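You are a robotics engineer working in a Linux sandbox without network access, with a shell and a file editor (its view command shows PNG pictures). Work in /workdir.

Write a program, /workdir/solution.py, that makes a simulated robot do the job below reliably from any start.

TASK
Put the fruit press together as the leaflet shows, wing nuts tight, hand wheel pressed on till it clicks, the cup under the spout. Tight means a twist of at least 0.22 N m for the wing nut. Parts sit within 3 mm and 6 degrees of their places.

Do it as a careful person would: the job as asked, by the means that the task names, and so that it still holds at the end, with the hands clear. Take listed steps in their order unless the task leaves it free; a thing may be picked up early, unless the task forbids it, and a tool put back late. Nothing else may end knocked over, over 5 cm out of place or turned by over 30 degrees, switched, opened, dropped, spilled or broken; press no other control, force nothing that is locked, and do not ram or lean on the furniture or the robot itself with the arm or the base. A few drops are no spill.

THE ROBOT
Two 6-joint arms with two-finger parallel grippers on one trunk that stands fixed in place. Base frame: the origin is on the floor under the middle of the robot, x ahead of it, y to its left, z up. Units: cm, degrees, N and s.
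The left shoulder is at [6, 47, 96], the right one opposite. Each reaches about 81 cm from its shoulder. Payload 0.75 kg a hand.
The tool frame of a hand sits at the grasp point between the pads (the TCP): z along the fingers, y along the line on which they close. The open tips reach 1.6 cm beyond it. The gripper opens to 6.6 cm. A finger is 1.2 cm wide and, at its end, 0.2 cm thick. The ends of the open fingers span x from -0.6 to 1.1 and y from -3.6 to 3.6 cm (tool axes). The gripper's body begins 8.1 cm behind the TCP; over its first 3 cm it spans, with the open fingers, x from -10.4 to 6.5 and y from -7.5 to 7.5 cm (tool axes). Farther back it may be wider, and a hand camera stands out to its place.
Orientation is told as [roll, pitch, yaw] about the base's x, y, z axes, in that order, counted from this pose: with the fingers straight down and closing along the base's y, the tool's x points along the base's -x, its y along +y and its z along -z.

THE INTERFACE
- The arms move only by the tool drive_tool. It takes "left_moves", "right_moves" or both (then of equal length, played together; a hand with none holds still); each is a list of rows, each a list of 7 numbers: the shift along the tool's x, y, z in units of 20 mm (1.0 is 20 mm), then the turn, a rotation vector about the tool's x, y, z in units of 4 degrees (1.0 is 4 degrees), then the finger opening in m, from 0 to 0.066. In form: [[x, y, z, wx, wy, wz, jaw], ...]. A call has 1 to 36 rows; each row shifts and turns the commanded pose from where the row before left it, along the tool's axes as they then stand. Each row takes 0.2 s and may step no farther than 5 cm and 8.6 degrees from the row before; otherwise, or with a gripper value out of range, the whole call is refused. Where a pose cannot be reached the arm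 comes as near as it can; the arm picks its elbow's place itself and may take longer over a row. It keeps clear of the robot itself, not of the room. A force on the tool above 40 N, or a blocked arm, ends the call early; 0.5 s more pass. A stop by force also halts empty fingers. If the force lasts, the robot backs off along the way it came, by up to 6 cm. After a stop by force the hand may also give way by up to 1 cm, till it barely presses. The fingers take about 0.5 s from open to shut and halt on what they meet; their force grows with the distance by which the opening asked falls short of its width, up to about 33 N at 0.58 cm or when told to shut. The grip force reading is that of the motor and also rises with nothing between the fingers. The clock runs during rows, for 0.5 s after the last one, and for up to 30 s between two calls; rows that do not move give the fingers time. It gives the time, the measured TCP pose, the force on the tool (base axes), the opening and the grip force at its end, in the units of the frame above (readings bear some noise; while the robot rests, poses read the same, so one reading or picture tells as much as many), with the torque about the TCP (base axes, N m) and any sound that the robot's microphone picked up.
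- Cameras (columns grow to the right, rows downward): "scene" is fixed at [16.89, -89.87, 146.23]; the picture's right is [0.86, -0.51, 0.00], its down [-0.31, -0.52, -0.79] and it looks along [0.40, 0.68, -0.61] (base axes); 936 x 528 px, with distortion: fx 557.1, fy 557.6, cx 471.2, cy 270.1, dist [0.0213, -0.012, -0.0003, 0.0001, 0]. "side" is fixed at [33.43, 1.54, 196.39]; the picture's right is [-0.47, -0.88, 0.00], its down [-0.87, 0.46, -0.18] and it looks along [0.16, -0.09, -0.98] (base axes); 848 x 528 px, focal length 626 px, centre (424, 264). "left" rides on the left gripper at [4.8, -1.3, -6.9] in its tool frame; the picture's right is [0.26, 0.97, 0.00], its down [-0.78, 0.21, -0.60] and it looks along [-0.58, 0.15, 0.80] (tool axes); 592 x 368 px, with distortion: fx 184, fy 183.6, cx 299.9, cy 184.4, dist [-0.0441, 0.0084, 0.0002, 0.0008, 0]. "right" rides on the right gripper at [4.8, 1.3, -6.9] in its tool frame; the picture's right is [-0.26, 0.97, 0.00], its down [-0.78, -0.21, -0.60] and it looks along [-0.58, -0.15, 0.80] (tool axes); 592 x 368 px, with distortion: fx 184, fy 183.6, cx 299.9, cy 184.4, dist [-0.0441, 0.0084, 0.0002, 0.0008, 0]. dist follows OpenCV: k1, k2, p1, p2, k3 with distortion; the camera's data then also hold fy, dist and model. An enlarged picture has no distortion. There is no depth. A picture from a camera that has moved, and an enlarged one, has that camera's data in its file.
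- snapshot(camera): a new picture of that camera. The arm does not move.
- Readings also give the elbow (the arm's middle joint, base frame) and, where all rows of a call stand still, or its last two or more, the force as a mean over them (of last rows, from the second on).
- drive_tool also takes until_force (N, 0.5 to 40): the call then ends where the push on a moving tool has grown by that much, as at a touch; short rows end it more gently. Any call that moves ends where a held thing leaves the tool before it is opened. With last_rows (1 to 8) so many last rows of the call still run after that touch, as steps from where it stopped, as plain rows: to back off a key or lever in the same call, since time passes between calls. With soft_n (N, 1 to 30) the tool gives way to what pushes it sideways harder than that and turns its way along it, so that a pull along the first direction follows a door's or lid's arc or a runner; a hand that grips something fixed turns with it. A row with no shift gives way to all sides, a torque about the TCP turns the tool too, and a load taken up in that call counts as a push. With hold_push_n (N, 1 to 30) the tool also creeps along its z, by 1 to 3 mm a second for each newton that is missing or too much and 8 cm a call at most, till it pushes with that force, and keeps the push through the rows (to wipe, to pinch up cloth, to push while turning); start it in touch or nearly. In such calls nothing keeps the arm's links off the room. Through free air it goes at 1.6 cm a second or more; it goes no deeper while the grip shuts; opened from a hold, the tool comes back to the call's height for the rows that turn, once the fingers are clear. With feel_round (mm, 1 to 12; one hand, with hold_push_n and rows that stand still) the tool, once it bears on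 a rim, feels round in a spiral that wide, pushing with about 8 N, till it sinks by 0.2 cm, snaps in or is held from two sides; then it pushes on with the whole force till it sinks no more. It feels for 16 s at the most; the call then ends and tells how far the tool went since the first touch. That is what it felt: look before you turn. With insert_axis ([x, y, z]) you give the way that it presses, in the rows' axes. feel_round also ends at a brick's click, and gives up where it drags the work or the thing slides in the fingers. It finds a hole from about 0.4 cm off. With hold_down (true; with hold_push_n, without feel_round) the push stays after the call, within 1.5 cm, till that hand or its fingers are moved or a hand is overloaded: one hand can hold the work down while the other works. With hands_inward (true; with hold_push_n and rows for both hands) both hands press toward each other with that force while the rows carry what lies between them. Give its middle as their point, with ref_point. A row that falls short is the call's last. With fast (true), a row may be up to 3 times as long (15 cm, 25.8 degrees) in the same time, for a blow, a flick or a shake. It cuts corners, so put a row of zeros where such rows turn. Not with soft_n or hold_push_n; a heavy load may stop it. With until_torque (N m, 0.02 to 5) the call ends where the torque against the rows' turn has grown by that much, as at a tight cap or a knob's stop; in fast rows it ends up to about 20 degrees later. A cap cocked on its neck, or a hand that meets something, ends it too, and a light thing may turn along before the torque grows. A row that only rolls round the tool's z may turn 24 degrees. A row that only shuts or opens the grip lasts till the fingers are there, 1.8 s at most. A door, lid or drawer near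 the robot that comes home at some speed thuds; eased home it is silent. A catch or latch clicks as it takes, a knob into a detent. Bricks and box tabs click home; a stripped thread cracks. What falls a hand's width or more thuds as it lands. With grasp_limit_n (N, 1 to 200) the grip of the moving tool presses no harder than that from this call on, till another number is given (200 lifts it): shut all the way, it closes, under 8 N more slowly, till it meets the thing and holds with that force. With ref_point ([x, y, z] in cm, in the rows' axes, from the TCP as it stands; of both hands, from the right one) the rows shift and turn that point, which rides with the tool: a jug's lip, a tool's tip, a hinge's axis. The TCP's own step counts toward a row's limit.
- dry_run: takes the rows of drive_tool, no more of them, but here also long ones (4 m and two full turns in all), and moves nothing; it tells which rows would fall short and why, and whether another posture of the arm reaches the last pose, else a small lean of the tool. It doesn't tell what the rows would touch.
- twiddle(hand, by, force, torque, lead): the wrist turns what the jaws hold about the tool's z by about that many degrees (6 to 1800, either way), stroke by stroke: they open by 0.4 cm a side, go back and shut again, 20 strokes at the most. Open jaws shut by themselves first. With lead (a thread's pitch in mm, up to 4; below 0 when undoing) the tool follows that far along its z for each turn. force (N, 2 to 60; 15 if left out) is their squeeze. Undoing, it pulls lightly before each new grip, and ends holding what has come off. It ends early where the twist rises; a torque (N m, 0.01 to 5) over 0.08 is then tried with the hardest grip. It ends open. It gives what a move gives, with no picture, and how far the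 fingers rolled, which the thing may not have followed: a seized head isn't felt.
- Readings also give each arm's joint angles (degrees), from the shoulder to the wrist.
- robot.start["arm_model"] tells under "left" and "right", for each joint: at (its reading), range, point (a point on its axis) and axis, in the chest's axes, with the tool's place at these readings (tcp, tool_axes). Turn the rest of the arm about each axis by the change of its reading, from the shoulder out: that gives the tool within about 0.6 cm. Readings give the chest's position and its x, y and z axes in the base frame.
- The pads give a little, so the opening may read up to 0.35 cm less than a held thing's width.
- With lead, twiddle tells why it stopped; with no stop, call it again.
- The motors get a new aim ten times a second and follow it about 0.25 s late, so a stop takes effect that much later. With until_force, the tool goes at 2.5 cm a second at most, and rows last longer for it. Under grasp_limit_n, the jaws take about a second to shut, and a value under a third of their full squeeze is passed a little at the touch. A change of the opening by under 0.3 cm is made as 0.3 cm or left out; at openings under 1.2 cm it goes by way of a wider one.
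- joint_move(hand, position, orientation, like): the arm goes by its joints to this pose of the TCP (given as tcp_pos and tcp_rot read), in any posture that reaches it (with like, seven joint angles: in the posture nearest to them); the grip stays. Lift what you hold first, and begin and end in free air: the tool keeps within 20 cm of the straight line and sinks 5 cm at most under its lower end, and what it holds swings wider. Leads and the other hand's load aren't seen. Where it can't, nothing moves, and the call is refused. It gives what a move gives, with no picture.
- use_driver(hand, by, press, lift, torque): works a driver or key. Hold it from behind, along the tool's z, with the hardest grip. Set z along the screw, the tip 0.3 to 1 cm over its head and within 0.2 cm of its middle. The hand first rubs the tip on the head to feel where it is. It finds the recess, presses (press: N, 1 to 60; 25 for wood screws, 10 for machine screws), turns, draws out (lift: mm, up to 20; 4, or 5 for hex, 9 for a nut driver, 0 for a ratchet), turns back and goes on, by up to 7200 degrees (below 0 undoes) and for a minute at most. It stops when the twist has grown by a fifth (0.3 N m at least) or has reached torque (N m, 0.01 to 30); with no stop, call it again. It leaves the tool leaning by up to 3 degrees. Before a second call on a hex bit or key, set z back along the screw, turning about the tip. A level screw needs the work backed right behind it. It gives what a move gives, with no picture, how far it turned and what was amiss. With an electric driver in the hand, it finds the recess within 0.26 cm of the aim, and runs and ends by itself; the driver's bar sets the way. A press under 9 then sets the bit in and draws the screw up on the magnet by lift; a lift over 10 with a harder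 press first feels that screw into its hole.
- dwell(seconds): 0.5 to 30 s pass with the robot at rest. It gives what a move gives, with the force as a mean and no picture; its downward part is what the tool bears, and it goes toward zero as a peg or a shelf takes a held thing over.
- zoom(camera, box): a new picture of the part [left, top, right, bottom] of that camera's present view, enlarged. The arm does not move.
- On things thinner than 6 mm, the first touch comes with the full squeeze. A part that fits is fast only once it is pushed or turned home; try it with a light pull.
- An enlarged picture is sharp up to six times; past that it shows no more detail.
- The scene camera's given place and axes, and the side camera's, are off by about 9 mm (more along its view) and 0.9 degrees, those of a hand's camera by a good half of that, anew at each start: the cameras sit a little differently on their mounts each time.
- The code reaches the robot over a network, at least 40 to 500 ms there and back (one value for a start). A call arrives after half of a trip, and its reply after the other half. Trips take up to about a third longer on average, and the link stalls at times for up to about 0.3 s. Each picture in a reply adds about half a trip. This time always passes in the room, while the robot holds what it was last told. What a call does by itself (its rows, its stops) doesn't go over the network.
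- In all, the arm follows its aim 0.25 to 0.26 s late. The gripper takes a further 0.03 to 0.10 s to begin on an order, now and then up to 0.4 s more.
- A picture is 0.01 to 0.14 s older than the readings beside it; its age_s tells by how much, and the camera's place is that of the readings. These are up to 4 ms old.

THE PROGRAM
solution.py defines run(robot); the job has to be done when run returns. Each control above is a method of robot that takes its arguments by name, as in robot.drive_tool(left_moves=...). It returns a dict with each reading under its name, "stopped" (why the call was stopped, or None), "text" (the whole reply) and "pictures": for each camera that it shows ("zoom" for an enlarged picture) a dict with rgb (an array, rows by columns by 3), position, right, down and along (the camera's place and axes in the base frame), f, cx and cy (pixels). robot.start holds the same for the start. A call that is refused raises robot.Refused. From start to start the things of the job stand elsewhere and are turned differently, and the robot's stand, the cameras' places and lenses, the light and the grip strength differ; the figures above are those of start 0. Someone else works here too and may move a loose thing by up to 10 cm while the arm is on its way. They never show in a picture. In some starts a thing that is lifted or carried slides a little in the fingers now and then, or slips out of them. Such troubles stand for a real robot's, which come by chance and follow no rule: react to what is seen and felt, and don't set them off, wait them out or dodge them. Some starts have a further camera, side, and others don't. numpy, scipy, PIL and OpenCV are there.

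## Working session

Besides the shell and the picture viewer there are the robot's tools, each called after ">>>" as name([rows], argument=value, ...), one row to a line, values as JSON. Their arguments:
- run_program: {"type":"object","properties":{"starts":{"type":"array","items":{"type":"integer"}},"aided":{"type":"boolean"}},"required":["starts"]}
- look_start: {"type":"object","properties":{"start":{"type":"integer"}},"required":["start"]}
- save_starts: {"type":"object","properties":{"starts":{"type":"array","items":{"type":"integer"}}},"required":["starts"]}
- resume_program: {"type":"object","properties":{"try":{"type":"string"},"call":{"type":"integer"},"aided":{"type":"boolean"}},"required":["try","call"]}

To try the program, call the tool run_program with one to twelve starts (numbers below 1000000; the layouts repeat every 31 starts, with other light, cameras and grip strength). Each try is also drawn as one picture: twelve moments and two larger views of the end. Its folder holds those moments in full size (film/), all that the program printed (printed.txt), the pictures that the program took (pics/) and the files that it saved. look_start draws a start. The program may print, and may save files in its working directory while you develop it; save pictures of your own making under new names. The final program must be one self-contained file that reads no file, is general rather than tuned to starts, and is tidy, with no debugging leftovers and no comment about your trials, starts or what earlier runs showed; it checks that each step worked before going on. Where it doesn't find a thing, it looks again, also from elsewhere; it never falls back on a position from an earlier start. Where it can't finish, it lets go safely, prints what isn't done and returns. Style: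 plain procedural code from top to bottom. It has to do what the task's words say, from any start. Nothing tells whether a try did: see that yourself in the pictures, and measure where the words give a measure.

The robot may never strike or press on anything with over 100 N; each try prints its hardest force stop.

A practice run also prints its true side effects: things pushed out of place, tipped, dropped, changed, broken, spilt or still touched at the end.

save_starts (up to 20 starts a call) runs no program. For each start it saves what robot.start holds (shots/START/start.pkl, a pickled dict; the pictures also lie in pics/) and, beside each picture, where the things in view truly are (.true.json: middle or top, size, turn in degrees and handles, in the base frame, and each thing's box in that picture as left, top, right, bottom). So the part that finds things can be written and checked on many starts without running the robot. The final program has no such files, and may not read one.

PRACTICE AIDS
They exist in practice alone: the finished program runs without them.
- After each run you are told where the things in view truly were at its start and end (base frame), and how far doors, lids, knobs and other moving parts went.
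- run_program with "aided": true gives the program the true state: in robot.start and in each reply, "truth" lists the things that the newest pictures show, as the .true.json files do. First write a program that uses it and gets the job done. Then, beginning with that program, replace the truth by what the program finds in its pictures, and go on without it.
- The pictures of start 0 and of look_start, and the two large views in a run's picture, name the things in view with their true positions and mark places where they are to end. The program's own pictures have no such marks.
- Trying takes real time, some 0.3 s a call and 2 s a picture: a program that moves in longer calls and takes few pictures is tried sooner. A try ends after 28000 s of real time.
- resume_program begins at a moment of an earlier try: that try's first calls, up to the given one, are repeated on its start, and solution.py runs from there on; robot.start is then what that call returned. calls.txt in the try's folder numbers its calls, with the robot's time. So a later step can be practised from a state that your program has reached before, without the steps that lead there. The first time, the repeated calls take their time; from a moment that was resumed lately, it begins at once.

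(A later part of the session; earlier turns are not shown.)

```bash
cd /workdir/runs/; for d in 027*; do cut -c1-150 $d/log.txt | grep -v "CHECKPOINT held" | grep -v "  stave\|  rack\|far\|settled"; done
```

```text
[24]  search leaflet 10 73.4,-6.2,74.0 5 s1.13|73.9,-14.4,74.0 4 s0.71 6.0s
[24]  search rack 10 43.5,-24.8,74.0 88 s0.97|50.7,30.6,74.0 -73 s0.96 6.5s
[26]  search rack 2 43.4,-24.8,74.0 88 s0.80|43.2,-29.9,74.0 88 s0.56 1.0s
[26]  search rack 10 50.5,30.3,74.0 108 s1.01|52.1,25.3,74.0 107 s0.79 6.2s
[28]  search rack 2 50.6,30.2,74.0 -73 s0.95|52.1,25.3,74.0 108 s0.70 0.9s
[28]  search yoke 10 67.8,38.4,74.0 112 s1.15|65.9,43.2,74.0 110 s0.59 6.9s
[31]  search yoke 3 67.7,38.2,74.0 -68 s1.20|66.2,41.8,74.0 -67 s0.64 1.3s
[31]  search wheel 10 34.2,-50.3,74.0 159 s1.29 2.8s
[33]  search wheel 2 34.2,-50.2,74.0 65 s1.38|38.5,-47.9,74.0 -31 s0.28 0.6s
[33]  search hoop 10 57.4,-22.2,74.0 -113 s1.85 3.1s
[35]  search hoop 2 57.2,-22.2,74.0 -135 s1.87 0.6s
[35]  search strainer 10 36.9,46.1,74.0 -39 s1.93|67.7,37.8,74.0 88 s0.65 2.6s
[37]  search strainer 2 37.0,46.1,74.0 -37 s1.56 0.6s
[37]  search cup 10 34.0,22.0,74.0 82 s1.10|23.3,-2.1,74.0 177 s0.43 2.4s
[39]  search cup 2 34.2,22.1,74.0 -58 s1.45|37.6,18.4,74.0 -54 s0.38 0.6s
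[39]  search nut 10 50.7,-34.0,74.8 69 s0.90|37.6,35.3,74.8 -134 s0.66 2.8s
[41]  search nut 2 51.1,-33.9,74.8 70 s0.61|54.4,-28.9,74.8 -84 s0.28 0.6s
[41]  search nut 10 37.5,35.2,74.8 -139 s0.67|50.4,-7.5,74.8 -114 s0.49 2.7s
[43]  search nut 2 36.9,35.7,74.8 -152 s0.78 0.6s
[43]  search sleeve 10 30.1,10.4,74.0 47 s1.40|31.4,30.1,74.0 -10 s1.17 2.2s
[45]  search sleeve 2 30.2,10.5,74.0 116 s1.42|25.2,15.7,74.0 109 s0.46 0.5s
[45]  search sleeve 10 31.4,30.0,74.0 -16 s1.18|90.1,9.3,74.0 110 s0.73 2.3s
[47]  search sleeve 2 31.4,30.1,74.0 108 s1.21|31.1,24.0,74.0 -130 s0.23 0.6s
[47]   base [50.64 -0.02 73.97] 0 
[47]   leaflet [73.35 -6.16 74.  ] 5 
[47]   yoke [67.79 37.61 74.01] -68 
[47]   wheel [ 34.14 -50.24  73.99] 65 
[47]   hoop [ 57.23 -22.2   74.01] -135 
[47]   strainer [37.02 45.92 74.02] -23 
[47]   cup [34.13 22.1  74.  ] -65 
[47]   nut [ 51.01 -34.2   74.82] 78 
[47]   nut [36.86 35.63 74.81] -153 
[47]   sleeve [30.13 10.49 74.03] 116 
[47]   sleeve [31.43 30.06 74.  ] 108 
[47] == CHECKPOINT surveyed real 159 cpu 66
[47] PLAN sleeve [('left', '12', 1.3, 27)]
[58] held 1.85 [ 0.11  0.02 -0.01 -0.09 -0.04  0.02]
[65] looked [-1.22 -1.57 88.06] [0.16 0.19 0.25]
[67] peck [ 2.47 -0.98  2.5 ]
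[68] peck [ 0.2  -0.85 -0.33]
[69] peck [-0.62  0.18 -5.43]
[70] down [-0.72 -1.21  0.53] [-0.67  0.29  0.31]
[70] RESULT True
[74] left at [-0.08  9.72 11.97]
[74] == CHECKPOINT done real 225 cpu 67
[74] PLAN sleeve [('right', '12', 1.1, 4)]
[86] held 1.89 [ 0.2  -0.04 -0.23  0.23 -0.39 -0.07]
[93] looked [ 0.62 -0.99 87.95] [0.16 0.14 0.26]
[97] peck [-0.01 -0.45 -5.04]
[98] down [-1.11  0.38  0.48] [ 0.15 -0.12  0.03]
[98] RESULT True
[102] left at [-0.05 -9.88 11.9 ]
[102] == CHECKPOINT done real 294 cpu 69
[102] PLAN yoke [('left', '42', 1.5, 1)]
[115] held 1.41 [-0.05  0.07  0.02  0.05  0.06  0.17]
[125] looked [-1.13  1.37 29.23] [0.43 0.54 0.56]
[128] peck [ 0.47  1.69 -3.04]
[129] down [1.67 2.05 2.25] [ 0.76 -0.37 -0.04]
[129] RESULT True
[133] left at [ 0.03 -0.07 15.66]
[133] == CHECKPOINT done real 369 cpu 70
[134] == CHECKPOINT parked real 373 cpu 71
[134] END real 373 cpu 71
[24]  search leaflet 10 72.6,-7.5,74.0 -5 s1.00|71.9,-16.0,74.0 -5 s0.58 6.4s
[24]  search rack 10 41.0,23.7,74.0 -91 s0.93|46.4,-34.6,74.0 -90 s0.88 6.3s
[26]  search rack 2 41.1,23.8,74.0 -92 s0.87|41.1,19.8,74.0 87 s0.52 1.0s
[26]  search rack 10 46.4,-34.7,74.0 -90 s0.88|46.3,-29.4,74.0 -90 s0.65 6.8s
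[28]  search rack 2 46.4,-35.0,74.0 -89 s0.70|46.5,-40.2,74.0 -89 s0.53 1.0s
[28]  search yoke 10 57.2,35.6,74.0 84 s1.35|57.8,40.8,74.0 82 s0.74 6.8s
[31]  search yoke 3 57.2,35.5,74.0 84 s1.48|57.1,30.5,74.0 85 s0.63 1.0s
[31]  search wheel 10 29.4,-23.0,74.0 -164 s1.51 2.3s
[32]  search wheel 1 29.4,-23.1,74.0 -74 s1.93|31.2,-18.4,74.0 15 s0.38 0.3s
[32]  search hoop 10 60.8,-23.4,74.0 -122 s1.77 2.9s
[34]  search hoop 2 60.6,-23.4,74.0 146 s1.71 0.6s
[34]  search strainer 10 36.6,45.7,74.0 101 s1.78 2.7s
[36]  search strainer 2 36.6,45.7,74.0 168 s1.51 0.5s
[36]  search cup 10 40.5,5.2,74.0 1 s1.04|55.3,35.3,74.0 24 s0.51 2.7s
[37]  search cup 1 40.6,5.0,74.0 142 s1.18|46.5,5.6,74.0 174 s0.32 0.3s
[37]  search nut 10 32.4,28.1,74.8 -49 s0.83|43.1,-16.2,74.8 -8 s0.72 2.8s
[39]  search nut 2 32.1,27.7,74.8 -43 s1.10|37.0,31.6,74.8 -155 s0.28 0.6s
[39]  search nut 10 43.2,-16.3,74.8 -11 s0.72|49.5,2.4,74.8 -72 s0.57 2.9s
[41]  search nut 2 43.0,-16.7,74.8 -10 s0.96|47.2,-12.0,74.8 9 s0.43 0.6s
[41]  search sleeve 10 67.1,7.6,74.0 -131 s1.10|58.6,-35.7,74.0 -16 s1.07 2.7s
[44]  search sleeve 3 67.0,7.5,74.0 -137 s1.45 0.8s
[44]  search sleeve 10 58.6,-35.8,74.0 159 s1.16|24.2,-8.2,74.0 104 s0.47 2.6s
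[47]  search sleeve 3 58.6,-35.8,74.0 35 s1.24|58.7,-30.1,74.0 -29 s0.30 0.8s
[47]   base [50.21 -4.83 73.96] 0 
[47]   leaflet [72.63 -7.54 74.  ] -5 
[47]   yoke [57.31 35.48 74.02] 84 
[47]   wheel [ 29.38 -23.04  73.97] -75 
[47]   hoop [ 60.63 -23.36  73.98] 155 
[47]   strainer [36.66 45.64 74.02] 168 
[47]   cup [40.69  5.11 73.98] 134 
[47]   nut [32.14 27.67 74.82] -44 
[47]   nut [ 43.13 -16.68  74.86] -11 
[47]   sleeve [67.06  7.56 74.02] -137 
[47]   sleeve [ 58.62 -35.81  74.02] 39 
[47] == CHECKPOINT surveyed real 157 cpu 67
[47] PLAN sleeve [('left', '74', 3.0, 26)]
[50] SETBACK the sleeve is not where it was
[53]  search sleeve 3 67.1,7.6,74.0 -130 s1.52|74.2,-0.1,75.0 -7 s0.60 0.9s
[56]  search sleeve 3 67.1,7.6,74.0 -130 s1.54|66.7,8.3,75.0 28 s0.59 0.8s
[56] located [67.06  7.57 74.  ]
[56] PLAN sleeve [('left', '74', 3.0, 26)]
[59] SETBACK the sleeve is not where it was
[61]  search sleeve 2 74.2,0.2,75.0 -7 s0.69|75.3,13.4,75.0 -5 s0.69 0.7s
[64]  search sleeve 1 75.9,0.9,75.0 -4 s0.75|72.6,-1.7,75.0 13 s0.53 0.1s
[64]  search sleeve 2 75.3,13.4,75.0 -5 s0.68|82.0,12.1,75.0 -96 s0.47 0.2s
[64] located [75.35 13.19 75.  ]
[64] PLAN sleeve []
[64] == CHECKPOINT done real 190 cpu 73
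[64] PLAN sleeve [('right', '0', 0.7, 29)]
[75] held 1.9 [ 0.19 -0.06 -0.29  1.13 -0.22  0.03]
[82] looked [ 1.66  0.8  85.49] [0.14 0.18 0.24]
[84] peck [-0.33  0.27 -6.06]
[85] down [-0.09 -0.15  0.42] [ 0.15 -0.46  0.11]
[85] RESULT True
[89] left at [-0.01 -9.81 11.91]
[89] == CHECKPOINT done real 246 cpu 74
[89] PLAN yoke [('left', '42', 1.9, 1)]
[102] held 1.35 [ 0.08  0.16 -0.23 -1.15  0.1  -0.37]
[112] looked [-0.31  3.46 24.61] [0.14 0.19 0.22]
[118] peck [-0.4  -0.36 -6.55]
[119] down [-0.47 -0.77  0.37] [-0.27  0.38 -0.01]
[119] RESULT True
[123] left at [-0.3   0.17 15.36]
[123] == CHECKPOINT done real 329 cpu 76
[125] == CHECKPOINT parked real 334 cpu 76
[125] END real 334 cpu 76
```

```bash
cd /workdir; ls; ls dev dev/src; wc -l dev/src/*.py dev/*.py; cat dev/src/a_math.py dev/src/b_solids.py
```

```text
dev
mont.py
ortho.py
pics
runs
shots
solution.py
start0
stats.py
dev:
__pycache__
b_patch.py
b_solids_old.py
cam.py
cols.py
cover.py
dbg.py
exp1.py
exp2.py
exp3.py
exp4.py
exp5.py
exp6.py
exp_util.py
fitfing.py
harness.py
kin.py
lay_a.pkl
lay_b.pkl
layouts.py
load.py
m2.pkl
m3.pkl
meas1.py
meas2.py
meas3.py
meas4.py
meas5.py
models0.py
show.py
src
t_nut.py
t_plan.py
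t_pock.py
t_search.py
tri.py
vis0.py
why.py

dev/src:
a_math.py
b_solids.py
c_kinematics.py
d_parts.py
e_state.py
f_vision.py
g_search.py
h_plan.py
i_motion.py
j_look.py
k_handle.py
    81 dev/src/a_math.py
   160 dev/src/b_solids.py
    62 dev/src/c_kinematics.py
   104 dev/src/d_parts.py
   113 dev/src/e_state.py
   151 dev/src/f_vision.py
    96 dev/src/g_search.py
   253 dev/src/h_plan.py
   152 dev/src/i_motion.py
   169 dev/src/j_look.py
    71 dev/src/k_handle.py
     0 dev/b_patch.py
   124 dev/b_solids_old.py
    27 dev/cam.py
    21 dev/cols.py
    27 dev/cover.py
    23 dev/dbg.py
    38 dev/exp1.py
    26 dev/exp2.py
    44 dev/exp3.py
    19 dev/exp4.py
    10 dev/exp5.py
    15 dev/exp6.py
    24 dev/exp_util.py
    37 dev/fitfing.py
    77 dev/harness.py
    54 dev/kin.py
    26 dev/layouts.py
     5 dev/load.py
    28 dev/meas1.py
    17 dev/meas2.py
    33 dev/meas3.py
    32 dev/meas4.py
    35 dev/meas5.py
    47 dev/models0.py
     9 dev/show.py
    23 dev/t_nut.py
    36 dev/t_plan.py
    18 dev/t_pock.py
    25 dev/t_search.py
    10 dev/tri.py
    80 dev/vis0.py
    15 dev/why.py
  2417 total
from functools import lru_cache
from types import SimpleNamespace as Record

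import cv2
import numpy as np
from scipy.spatial.transform import Rotation

cv2.setNumThreads(1)

# ---------------------------------------------------------------- poses (cm, degrees)

X, Y, Z = np.eye(3)


def rot(vector):
    return cv2.Rodrigues(np.radians(np.asarray(vector, float)))[0]


def rotvec(R):
    return np.degrees(Rotation.from_matrix(R).as_rotvec())


def turns(axis, degrees):
    """Rotation matrices about a base axis (0, 1 or 2), for any array of angles."""
    c, s = np.cos(np.radians(degrees)), np.sin(np.radians(degrees))
    R = np.zeros(np.shape(degrees) + (3, 3))
    i, j = (axis + 1) % 3, (axis + 2) % 3
    R[..., axis, axis], R[..., i, i], R[..., j, j], R[..., i, j], R[..., j, i] = 1, c, c, -s, s
    return R


def pose(R=np.eye(3), p=np.zeros(3)):
    T = np.zeros(max(R.shape[:-2], np.shape(p)[:-1], key=len) + (4, 4))
    T[..., :3, :3], T[..., :3, 3], T[..., 3, 3] = R, p, 1
    return T


def at(x=0.0, y=0.0, z=0.0, yaw=0.0):
    return pose(turns(2, yaw), (x, y, z))


def inverse(T):
    return np.linalg.inv(T)


def apply(T, points):
    return np.asarray(points) @ T[:3, :3].T + T[:3, 3]


def shifted(T, shift):
    return pose(T[..., :3, :3], T[..., :3, 3] + shift)


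def nudged(T, step):
    """T shifted by step[:3] and turned about its own origin by step[3:], both in world axes."""
    return pose(rot(step[3:]) @ T[:3, :3], T[:3, 3] + step[:3])


def gap(A, B):
    """The step that nudges pose A onto pose B."""
    return np.r_[B[:3, 3] - A[:3, 3], rotvec(B[:3, :3] @ A[:3, :3].T)]


def norm(v):
    return np.sqrt(np.einsum('...i,...i', v, v))


def unit(v):
    return v / np.maximum(norm(v), 1e-9)[..., None]


def heading(v):
    return np.degrees(np.arctan2(v[1], v[0]))


def wrap(angle, period=360.0):
    return (angle + period / 2) % period - period / 2


def lean(T):
    return np.degrees(np.arccos(np.clip(T[2, 2], -1, 1)))


# ---------------------------------------------------------------- solid models
# A model is a set of convex solids and upright drums. Its marks are what a camera can see of it: rows
# of point, direction and flank. A mark with a flank lies that far beside a drum's axis, on its outline.

def spaced(a, b, step):
    n = int(np.clip(round(norm(b - a) / step), 2, 25 / step))
    return a + np.outer((np.arange(n) + 0.5) / n, b - a)


def line(a, b, flanks=(0.0, 0.0)):
    a, b = np.array(a, float), np.array(b, float)
    points = spaced(a, b, 0.2)
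    return Record(marks=np.c_[points, np.tile(unit(b - a), (len(points), 1)), np.linspace(*flanks, len(points))])


def circle(r, z, x=0.0, y=0.0):
    a = np.linspace(0, 2 * np.pi, int(10 * np.pi * r), endpoint=False)
    return Record(marks=np.c_[x + r * np.cos(a), y + r * np.sin(a), z + 0 * a, -np.sin(a), np.cos(a), 0 * a, 0 * a])


def loft(low, high, marked=True):
    """The convex solid between two matching polygons of up to six corners."""
    low, high = np.array(low, float), np.array(high, float)
    corners = np.vstack([low, high])
    ahead_low, ahead_high = np.roll(low, -1, 0), np.roll(high, -1, 0)
    ends = [np.cross(face[1] - face[0], face[2] - face[1]) for face in (low, high)]
    normals = unit(np.vstack([ends, np.cross(ahead_high - low, high - ahead_low)]))
    normals *= np.sign(np.sum(normals * (np.vstack([low[0], high[0], low]) - corners.mean(0)), 1))[:, None]
    edges = list(zip(np.vstack([low, high, low]), np.vstack([ahead_low, ahead_high, high])))
    return Record(planes=np.resize(np.c_[normals, (normals @ corners.T).max(1)], (8, 4)), corners=corners,
                  skin=np.vstack([corners] + [spaced(a, b, 0.7) for a, b in edges]),
                  marks=np.vstack([line(a, b).marks for a, b in edges]) if marked else np.zeros((0, 7)))


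def prism(outline, z0, z1, place=np.eye(4), marked=True):
    return loft(*[apply(place, [(x, y, z) for x, y in outline]) for z in (z0, z1)], marked)


def box(x0, x1, y0, y1, z0, z1, place=np.eye(4), marked=True):
    return prism([(x0, y0), (x1, y0), (x1, y1), (x0, y1)], z0, z1, place, marked)


def drum(r, z0, z1, x=0.0, y=0.0, bore=0.0, r_top=None, marked=True):
    """An upright cylinder, cone or tube."""
    r_top = r_top or r
    edges = [circle(r, z0, x, y), circle(r_top, z1, x, y)] + [circle(bore, z, x, y) for z in (z0, z1)]
    if z1 - z0 > 0.45:
        edges += [line((x, y, z0), (x, y, z1), (side * r, side * r_top)) for side in (1, -1)]
    rings = [circle(max(r, r_top), z, x, y) for z in np.linspace(z0, z1, 2 + int((z1 - z0) / max(r, 0.7)))]
    return Record(drum=[x, y, z0, z1, r, r_top, bore], skin=np.vstack([c.marks[::2, :3] for c in rings]),
                  marks=np.vstack([e.marks for e in edges]) if marked else np.zeros((0, 7)))


def model(*solids, **traits):
    convex = [s for s in solids if hasattr(s, 'planes')]
    m = Record(planes=np.array([s.planes for s in convex]).reshape(-1, 8, 4),
               middles=np.array([s.corners.mean(0) for s in convex]).reshape(-1, 3),
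               radii=np.array([norm(s.corners - s.corners.mean(0)).max() for s in convex]),
               drums=np.array([s.drum for s in solids if hasattr(s, 'drum')]).reshape(-1, 7),
               skin=np.vstack([s.skin for s in solids if hasattr(s, 'skin')]), **traits)
    marks = np.vstack([s.marks for s in solids])
    marks = marks[(distance(m, marks[:, :3]) > -0.03) | (marks[:, 6] != 0)]
    m.marks = marks[np.random.default_rng(0).permutation(len(marks))]
    m.low, m.high = m.skin.min(0), m.skin.max(0)
    m.middle = (m.low + m.high) / 2
    m.radius = norm(m.skin - m.middle).max()
    return m


def distance(m, points):
    """Signed distance from points (in the model's frame) to the model."""
    d = np.full(len(points), np.inf)
    if len(m.planes):
        d = (m.planes[:, :, :3] @ points.T - m.planes[:, :, 3:]).max(1).min(0)
    if len(m.drums):
        x, y, z0, z1, r0, r1, bore = m.drums.T[:, :, None]
        r = np.hypot(points[:, 0] - x, points[:, 1] - y)
        side = np.maximum(r - np.maximum(r0, r1), np.where(bore > 0, bore - r, -np.inf))
        end = np.maximum(z0 - points[:, 2], points[:, 2] - z1)
        both = np.hypot(np.maximum(side, 0), np.maximum(end, 0)) + np.minimum(np.maximum(side, end), 0)
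        d = np.minimum(d, both.min(0))
    return d


def scenery(shapes):
    """A list of (model, pose), made ready for many tests of clearance."""
    return Record(shapes=shapes, into=inverse(np.array([T for _, T in shapes])),
                  middles=np.array([m.middle for m, _ in shapes]), halves=np.array([m.high - m.middle for m, _ in shapes]))


def clearance(shapes, others, enough):
    """The least distance from a list of (model, pose) to a scenery, counted up to enough."""
    least = enough
    for a, A in shapes:
        T = others.into @ A
        R, half = T[:, :3, :3], a.high - a.middle
        offset = R @ a.middle + T[:, :3, 3] - others.middles
        apart = np.maximum(np.abs(offset) - np.abs(R) @ half - others.halves,
                           np.abs(offset[:, None] @ R)[:, 0] - (others.halves[:, None] @ np.abs(R))[:, 0] - half).max(1)
        for k in np.nonzero(apart < least)[0]:
            b = others.shapes[k][0]
            for m, points in ((b, apply(T[k], a.skin)), (a, apply(inverse(T[k]), b.skin))):
                inside = np.abs(points - m.middle) < m.high - m.middle + max(least, 0)
                points = points[inside[:, 0] & inside[:, 1] & inside[:, 2]]
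                if len(points):
                    least = min(least, distance(m, points).min())
            if least < 0:
                return least
    return least


def blocks(m, eye, points):
    """Which lines of sight from eye to points (in the model's frame) the model cuts."""
    length = norm(points - eye)
    rays = (points - eye) / length[:, None]
    hidden = np.zeros(len(points), bool)
    if len(m.planes):
        to = m.middles - eye
        i, j = np.nonzero(np.sum(to ** 2, 1) - (rays @ to.T) ** 2 < m.radii ** 2)
        slope = np.einsum('nkc,nc->nk', m.planes[j, :, :3], rays[i])
        t = (m.planes[:, :, 3] - m.planes[:, :, :3] @ eye)[j] / np.where(np.abs(slope) < 1e-9, 1e-9, slope)
        enter = np.maximum(np.where(slope <= -1e-9, t, -np.inf).max(1), 0)
        leave = np.minimum(np.where(slope > -1e-9, t, np.inf).min(1), length[i])
        hidden[i[leave - enter > 0.04]] = True
    if len(m.drums):
        x, y, z0, z1, r0, r1, bore = m.drums.T[:, :, None]
        flat = rays[:, 0] ** 2 + rays[:, 1] ** 2 + 1e-12
        nearest = ((x - eye[0]) * rays[:, 0] + (y - eye[1]) * rays[:, 1]) / flat
        miss = (x - eye[0]) ** 2 + (y - eye[1]) ** 2 - nearest ** 2 * flat
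        rise = np.where(np.abs(rays[:, 2]) < 1e-9, 1e-9, rays[:, 2])
        t0, t1 = (z0 - eye[2]) / rise, (z1 - eye[2]) / rise
        enter, leave = np.maximum(np.minimum(t0, t1), 0), np.minimum(np.maximum(t0, t1), length)
        inside = []
        for r in (np.minimum(r0, r1) - 0.01, bore):
            half = np.sqrt(np.maximum(r ** 2 - miss, 0) / flat)
            inside.append(np.maximum(np.minimum(leave, nearest + half) - np.maximum(enter, nearest - half), 0))
        hidden |= (inside[0] - inside[1] > 0.04).any(0)
    return hidden


def hidden_by(shapes, eye, points):
    hidden = np.zeros(len(points), bool)
    rays = unit(points - eye)
    for m, T in shapes:
        near = ~hidden & (norm(np.cross(apply(T, m.middle) - eye, rays)) < m.radius)
        if near.any():
            hidden[near] = blocks(m, apply(inverse(T), eye), apply(inverse(T), points[near]))
    return hidden


def seen_from(marks, eye):
    """Where the marks lie for an eye (or an array of eyes) in the model's frame."""
    points, along, flank = marks[:, :3], marks[:, 3:6], marks[:, 6:]
    back = eye[..., None, :] - points
    back = back - along * np.sum(back * along, -1, keepdims=True)
    near = np.minimum(np.abs(flank) / np.maximum(norm(back), 1e-6)[..., None], 1)
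    back = unit(back)
    return points + np.abs(flank) * near * back + flank * np.sqrt(1 - near ** 2) * np.cross(along, back)
```

```bash
cd /workdir; cat dev/src/c_kinematics.py dev/src/d_parts.py dev/src/e_state.py
```

```text
# ---------------------------------------------------------------- arm kinematics

UPPER_ARM, FOREARM, HAND, BEND = 30.585, 29.98, 19.96, 11.25
LOWEST = np.array([-172.0, -100, 28.0, -170, -100, -170])
HIGHEST = np.array([172.0, 66, 170, 170, 121, 170])
FINGERS_DOWN = np.diag([-1.0, 1, -1])


def links(arm, q):
    """Poses of the upper arm (at the shoulder), the forearm (at the elbow) and the tool."""
    swing = turns(2, q[..., 0])
    upper = swing @ turns(1, q[..., 1] + BEND)
    elbow = arm.shoulder + upper[..., 2] * UPPER_ARM
    fore = swing @ turns(1, q[..., 1] + q[..., 2]) @ turns(2, q[..., 3])
    tool = fore @ turns(1, q[..., 4]) @ turns(2, q[..., 5])
    tcp = elbow + fore[..., 2] * FOREARM + tool[..., 2] * HAND
    return pose(upper, arm.shoulder), pose(fore, elbow), pose(tool, tcp)


def forward(arm, q):
    return links(arm, q)[2]


def backward(arm, T, near):
    """The joint angles for tool poses T, with the wrist bent the way that lies nearest to the angles near."""
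    w = T[..., :3, 3] - T[..., :3, 2] * HAND - arm.shoulder
    d = np.maximum(norm(w), 1.0)
    swing = np.degrees(np.arctan2(w[..., 1], w[..., 0]))
    drop = np.degrees(np.arccos(w[..., 2] / d))
    a = np.degrees(np.arccos(np.clip((UPPER_ARM ** 2 + d * d - FOREARM ** 2) / (2 * UPPER_ARM * d), -1, 1)))
    b = np.degrees(np.arccos(np.clip((FOREARM ** 2 + d * d - UPPER_ARM ** 2) / (2 * FOREARM * d), -1, 1)))
    W = np.swapaxes(turns(2, swing) @ turns(1, drop + b), -1, -2) @ T[..., :3, :3]
    both = [np.stack([swing, drop - a - BEND, a + b + BEND,
                      np.degrees(np.arctan2(s * W[..., 1, 2], s * W[..., 0, 2])),
                      s * np.degrees(np.arccos(np.clip(W[..., 2, 2], -1, 1))),
                      np.degrees(np.arctan2(s * W[..., 2, 1], -s * W[..., 2, 0]))], -1) for s in (1, -1)]
    return np.where((norm(both[0] - near) <= norm(both[1] - near))[..., None], *both)


def allowed(q):
    return np.all((q >= LOWEST) & (q <= HIGHEST), -1)


def jacobian(arm, q):
    """How the tool is nudged by one degree of each joint."""
    upper, fore, tool = links(arm, q)
    wrist = tool[:3, 3] - tool[:3, 2] * HAND
    axes = np.array([Z, upper[:3, 1], upper[:3, 1], fore[:3, 2], fore[:3, 1], tool[:3, 2]])
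    pivots = np.array([arm.shoulder, arm.shoulder, fore[:3, 3], wrist, wrist, wrist])
    return np.hstack([np.radians(np.cross(axes, tool[:3, 3] - pivots)), axes]).T


def read_joints(arm, reply):
    """The motors' angles; the tool's reading has more digits and sharpens them."""
    q = np.array(reply[arm.name + '_joint angles'])[[0, 1, 3, 4, 5, 6]] * arm.mirror
    roll, pitch, yaw = reply[arm.name + '_tcp_rot']
    T = pose(turns(2, yaw) @ turns(1, pitch) @ turns(0, roll) @ FINGERS_DOWN, reply[arm.name + '_tcp_pos'])
    weight = np.array([6, 6, 6, 1, 1, 1])
    J = jacobian(arm, q) * weight[:, None]
    return q + np.linalg.solve(J.T @ J + np.eye(6), J.T @ (weight * gap(forward(arm, q), T)))


# ---------------------------------------------------------------- the press and its parts

TABLE = 74.0
TRAY_FLOOR, POCKET_TOP, POCKET_RADIUS = 5.53, 7.45, 5.525
POST_Y, POST_TOP, COLUMN_TOP = 9.8, 20.12, 11.79
PAD_X, PAD_TOP = -12.19, 0.23
STAVE_LENGTH, SLEEVE_LENGTH, BEAM_LOW, BEAM_TOP, PIN_FOOT, PIN_TOP = 9.0, 6.0, 2.21, 3.54, 9.3, 10.6
RACK_SLOTS = [at(5.2 * k, 0, 0.8) for k in range(-2, 3)]
SIDEWAYS = pose(turns(0, 90))


def base_solids():
    solids = [drum(8.48, 5.28, TRAY_FLOOR, marked=False), drum(8.48, 5.28, 6.79, bore=8.07), circle(8.07, TRAY_FLOOR),
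              drum(3.48, 0, PAD_TOP, PAD_X), box(PAD_X + 3.3, 0, -0.87, 0.87, 0, PAD_TOP),
              box(-11.16, -8.2, -1.05, 1.05, 5.28, TRAY_FLOOR)]
    for k in range(10):
        solids += [box(r, r + 0.29, -0.85, 0.85, TRAY_FLOOR, POCKET_TOP, at(yaw=18 + 36 * k)) for r in (4.61, 6.15)]
        solids += [prism([(5.4, -0.22), (6.28, -0.5), (6.28, 0.5), (5.4, 0.22)], TRAY_FLOOR, 7.4, at(yaw=36 * k))]
    for side in (1, -1):
        y = side * POST_Y
        solids += [drum(0.4, COLUMN_TOP, POST_TOP, 0, y), drum(1.29, 6.6, COLUMN_TOP, 0, y, r_top=1.09),
                   box(-1.3, 1.3, y - 1.3, y + 1.3, 0.6, 6.6), box(-4.29, 4.29, y - 1.56, y + 1.56, 0, 0.6),
                   box(-11.16, -8.2, side * 1.05, side * 1.48, 5.28, 6.66)]
    return solids


def part(name, solids, colour, spots, rests=(np.eye(4),), swing=180):
    """spots show the part's colour and the halo beside them does not; rests are its ways to lie."""
    m = model(*solids, name=name, colour=colour, spots=np.array(spots, float), rests=rests, swing=swing)
    halo = np.vstack([m.spots + apply(at(yaw=a), X * r) for r in (1, 1.7, 2.6, 3.5) for a in range(0, 360, 30)])
    halo = halo[np.abs(distance(m, halo) - 1.1) < 0.4]
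    m.halo = halo[np.random.default_rng(0).permutation(len(halo))[:16]]
    return m


def ring(r, z, n=8):
    return [(r * np.cos(a), r * np.sin(a), z) for a in (np.arange(n) + 0.5) * 2 * np.pi / n]


def rack_solids():
    return [box(-12.76, 12.76, -3.38, 3.38, 0, 0.75)] + [box(-12.76, 12.76, y, y + 0.84, 0.75, 2.53) for y in (0.63, -1.47)]


def stave_solid(place=np.eye(4)):
    return box(-1.35, 1.35, -0.47, 0.47, 0, STAVE_LENGTH, place)


WING = [(0.72, 0.05), (1.59, 0.85), (1.78, 2.07), (1.36, 2.16), (0.72, 1.02)]
BASE = part('base', base_solids(), 'green', ring(7.5, 6, 6) + [(0, 0, 5.5), (-10.5, 0, 6), (PAD_X - 2, 0, 0)] +
            [(x, side * POST_Y, z) for side in (1, -1) for x, z in ((-3, 0), (3, 0), (0, 10))], swing=30)
LEAFLET = part('leaflet', [prism([(0, 0.7), (18, 0), (15, 26.6)], -21, 21, SIDEWAYS, marked=False),
                           line((0, -21, 0.7), (0, 21, 0.7)), line((15, -21, 26.6), (15, 21, 26.6)),
                           line((0, -21, 0.7), (15, -21, 26.6)), line((0, 21, 0.7), (15, 21, 26.6))],
               'pale', [(15 * s, y, 0.7 + 26 * s) for s in (0.03, 0.3, 0.6) for y in (-20, -10, 0, 10, 20)], swing=20)
RACK = part('rack', rack_solids(), 'slate', [(x, y, 0.7) for x in (-11, -4, 4, 11) for y in (-2.4, 2.4)])
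FULL_RACK = part('rack', rack_solids() + [stave_solid(slot) for slot in RACK_SLOTS], 'slate', RACK.spots)
STAVE = part('stave', [stave_solid()], 'oak', [(0, 0, z) for z in (3, 4.5, 6, 7.5, 8.5)],
             (np.eye(4), at(0, 4.5, 0.5) @ SIDEWAYS, at(-4.5, 0, 1.4) @ pose(turns(1, 90))))
STRAINER = part('strainer', [drum(4.41, 0, 0.2), drum(0.79, 0.2, 3.0)], 'pale', ring(4, 0.2) + ring(2, 0.2, 4))
HOOP = part('hoop', [drum(6.6, 0, 1.5, bore=4.76)], 'pale', ring(5.7, 1.5, 12))
SLEEVE = part('sleeve', [drum(1.0, 0, SLEEVE_LENGTH, bore=0.44)], 'pale', ring(0.72, SLEEVE_LENGTH, 6),
              (np.eye(4), at(0, 3, 1) @ SIDEWAYS))
YOKE = part('yoke', [box(-11.37, 11.37, -1.29, 1.29, BEAM_LOW, BEAM_TOP), drum(1.59, 2.18, 4.15), drum(4.47, 0, 0.5),
                     drum(0.63, 0.5, 8.92), drum(0.9, 8.92, PIN_FOOT), drum(0.47, PIN_FOOT, PIN_TOP),
                     circle(0.46, BEAM_TOP, POST_Y), circle(0.46, BEAM_TOP, -POST_Y)],
            'red', [(x, 0, 3) for x in (-10.8, -8, -5.5, -3, 3, 5.5, 8, 10.8)])
NUT = part('nut', [drum(0.79, 0, 1.06, bore=0.42)] + [prism(WING, -0.21, 0.21, at(yaw=a) @ SIDEWAYS) for a in (0, 180)],
           'brass', [(x, 0, z) for x, z in ((-1.4, 1.5), (-1, 0.8), (0, 0.5), (1, 0.8), (1.4, 1.5))],
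           (at(0, 0.9, 0.82) @ SIDEWAYS, np.eye(4), at(z=2.16) @ pose(turns(0, 180))))
WHEEL = part('wheel', [drum(4.43, 0.52, 1.2, bore=3.69), drum(1.28, 0, 2.72)] +
             [box(1.2, 3.7, -0.33, 0.33, 0.7, 1.1, at(yaw=90 * k)) for k in range(4)],
             'red', ring(4.06, 0.86, 12) + [(0, 0, 2)])
CUP = part('cup', [drum(2.59, 0, 3.8, bore=2.4), drum(2.5, 0, 0.2, marked=False)], 'enamel', ring(1.2, 3, 6),
           (np.eye(4), at(0, 1.9, 2.59) @ SIDEWAYS))

# ---------------------------------------------------------------- the robot's own shape


def finger(side, opening):
    def section(x0, x1, y0, y1, z):
        return [(x, side * (opening / 2 + y), z) for x, y in ((x0, y0), (x1, y0), (x1, y1), (x0, y1))]

    tip, knee = section(-0.11, 0.85, -0.03, 0.18, 1.59), section(-1.98, 2.0, 0.47, 2.32, -3.8)
    root, foot = section(-2.6, 3.0, 0.5, 2.9, -4.9), section(-2.0, 2.5, 0.5, 3.0, -7.8)
    return [loft(tip, knee, marked=False), loft(knee, root, marked=False), loft(root, foot, marked=False),
            line(tip[0], tip[1]), line(tip[0], knee[0]), line(tip[2], knee[2])]


@lru_cache(maxsize=None)
def fingers(opening):
    return model(*finger(1, opening), *finger(-1, opening))


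PALM = model(*[box(*size, marked=False) for size in (
    (-2, 2, -7.7, 7.7, -10.4, -7.8), (-3.7, 3.6, -3, 3, -10.6, -8.1), (-2.7, 2.7, -2.9, 2.9, -22, -10.5))])
MOUNT = model(box(-12.2, -6, -2.3, 2.3, -14.8, -9.6, marked=False), box(-6, -3, -2, 2, -14.5, -11.5, marked=False))
LENS = model(box(3, 6.6, -2.5, 2.5, -9.6, -7.2, marked=False))
FORE = model(drum(3.5, 0, FOREARM + 1, marked=False), drum(5.5, -2, 15, marked=False))
UPPER = model(drum(5.5, 0, UPPER_ARM + 2, marked=False))
TRUNK = model(box(-20, 19, -62, 62, 60, 84, marked=False), box(-8, 8, -6, 6, 84, 170, marked=False))
TABLE_TOP = model(box(-25, 47, -68, 68, -5, 0, marked=False))
WALL = model(box(-70, 60, 69, 80, -10, 80, marked=False))


# ---------------------------------------------------------------- what is known of the room
# One Kalman filter holds the errors of the cameras' mounts, of the arms' readings and of every thing's pose.

world = Record()
JOINT_ERROR = [0.7, 0.7, 0.7, 2.0, 2.0, 2.0]
JOINT_SLACK = np.array([0.06, 0.08, 0.08, 0.25, 0.25, 0.25])
STANDING = [1.5, 1.5, 0.02, 0.1, 0.1, 8.0]


def reserve(sigma):
    slot = slice(len(world.x), len(world.x) + len(sigma))
    world.x = np.r_[world.x, np.zeros(len(sigma))]
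    world.P = np.pad(world.P, (0, len(sigma)))
    world.P[slot, slot] = np.diag(np.square(sigma))
    return slot


def new_thing(kind, T, sigma, hand=None):
    thing = Record(kind=kind, slot=reserve(np.zeros(6)), seated=False)
    reseat(thing, T, sigma, hand)
    return thing


def reseat(thing, T, sigma, hand=None):
    """Start the thing's estimate afresh; T and sigma are in the room's axes, or in the tool's of a hand."""
    thing.T, thing.hand = T, hand
    world.x[thing.slot] = world.P[thing.slot] = world.P[:, thing.slot] = 0
    world.P[thing.slot, thing.slot] = np.diag(np.square(sigma))


def true_joints(arm, stance=None):
    return (stance[arm.name][0] if stance else arm.q) + world.x[arm.error] + world.x[arm.slack]


def tool_pose(arm, stance=None):
    return shifted(forward(arm, true_joints(arm, stance)), world.x[arm.stand])


def own_pose(thing):
    return nudged(thing.T, world.x[thing.slot])


def place(thing, stance=None):
    return tool_pose(thing.hand, stance) @ own_pose(thing) if thing.hand else own_pose(thing)


def sway(thing, centre, stance=None):
    """How a point fixed to the thing is nudged by each number of the filter."""
    J = np.zeros((6, len(world.x)))
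    own, carrier = np.eye(6), np.eye(4)
    if thing.hand:
        arm, carrier = thing.hand, tool_pose(thing.hand, stance)
        J[:, arm.error] = J[:, arm.slack] = about(jacobian(arm, true_joints(arm, stance)), centre - carrier[:3, 3])
        J[:3, arm.stand] = np.eye(3)
        own = np.kron(np.eye(2), carrier[:3, :3])
    J[:, thing.slot] = about(own, centre - apply(carrier, own_pose(thing)[:3, 3]))
    return J


def about(nudges, lever):
    return np.vstack([nudges[:3] + np.radians(np.cross(nudges[3:].T, lever)).T, nudges[3:]])


def loosen(arm, travel):
    """The play in the joints is known less well the farther they have moved."""
    kept = np.exp(-(travel + 0.2 * travel.max()) / 25)
    world.x[arm.slack] *= kept
    world.P[arm.slack] *= kept[:, None]
    world.P[:, arm.slack] *= kept
    world.P[arm.slack, arm.slack] += np.diag(JOINT_SLACK ** 2 * (1 - kept ** 2))


def arm_shapes(arm, q, opening):
    upper, fore, tool = [shifted(T, world.x[arm.stand]) for T in links(arm, q)]
    return [(fingers(round(opening, 1)), tool), (PALM, tool), (MOUNT, tool), (LENS, tool), (FORE, fore), (UPPER, upper)]


def shapes_of(things, stance=None):
    return [(thing.kind, place(thing, stance)) for thing in things]


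def camera_pose(picture):
    axes = np.array([picture['right'], picture['down'], picture['along']]).T
    return pose(Rotation.from_matrix(axes).as_matrix(), picture['position'])


def set_up(robot):
    start = robot.start
    world.robot, world.x, world.P = robot, np.zeros(0), np.zeros((0, 0))
    world.arms, world.cameras, world.things, world.random = [], [], [], np.random.default_rng(0)
    for name, side in (('right', 1), ('left', -1)):
        shoulder = np.add(start['chest position'], start['arm_model'][name]['point'][1])
        arm = Record(name=name, mirror=np.array([side, 1, 1, side, 1, side]), shoulder=shoulder, held=None, bias=np.zeros(6),
                     error=reserve(JOINT_ERROR), slack=reserve(JOINT_SLACK), stand=reserve([0.25, 0.25, 0.25]))
        arm.q, arm.opening, arm.jaw = read_joints(arm, start), start[name + '_finger_gap'], 6.6
        arm.fingers = new_thing(None, np.eye(4), [0.03, 0.03, 0.03, 0.1, 0.1, 0.1], arm)
        world.arms.append(arm)
    for name, picture in start['pictures'].items():
        arm = next((arm for arm in world.arms if arm.name == name), None)
        if arm:
            mount = inverse(forward(arm, arm.q)) @ camera_pose(picture)
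            camera = arm.camera = new_thing(None, mount, [0.35, 0.35, 0.35, 0.4, 0.4, 0.4], arm)
        else:
            camera = new_thing(None, camera_pose(picture), [0.8, 0.8, 0.8, 0.7, 0.7, 0.7])
        camera.name, camera.lens = name, lens_of(picture)
        world.cameras.append(camera)


def lens_of(picture):
    return Record(f=np.array([picture['f'], picture.get('fy', picture['f'])]), size=np.array(picture['rgb'].shape[1::-1]),
                  centre=np.array([picture['cx'], picture['cy']]) - 0.5, dist=picture.get('dist'))
```

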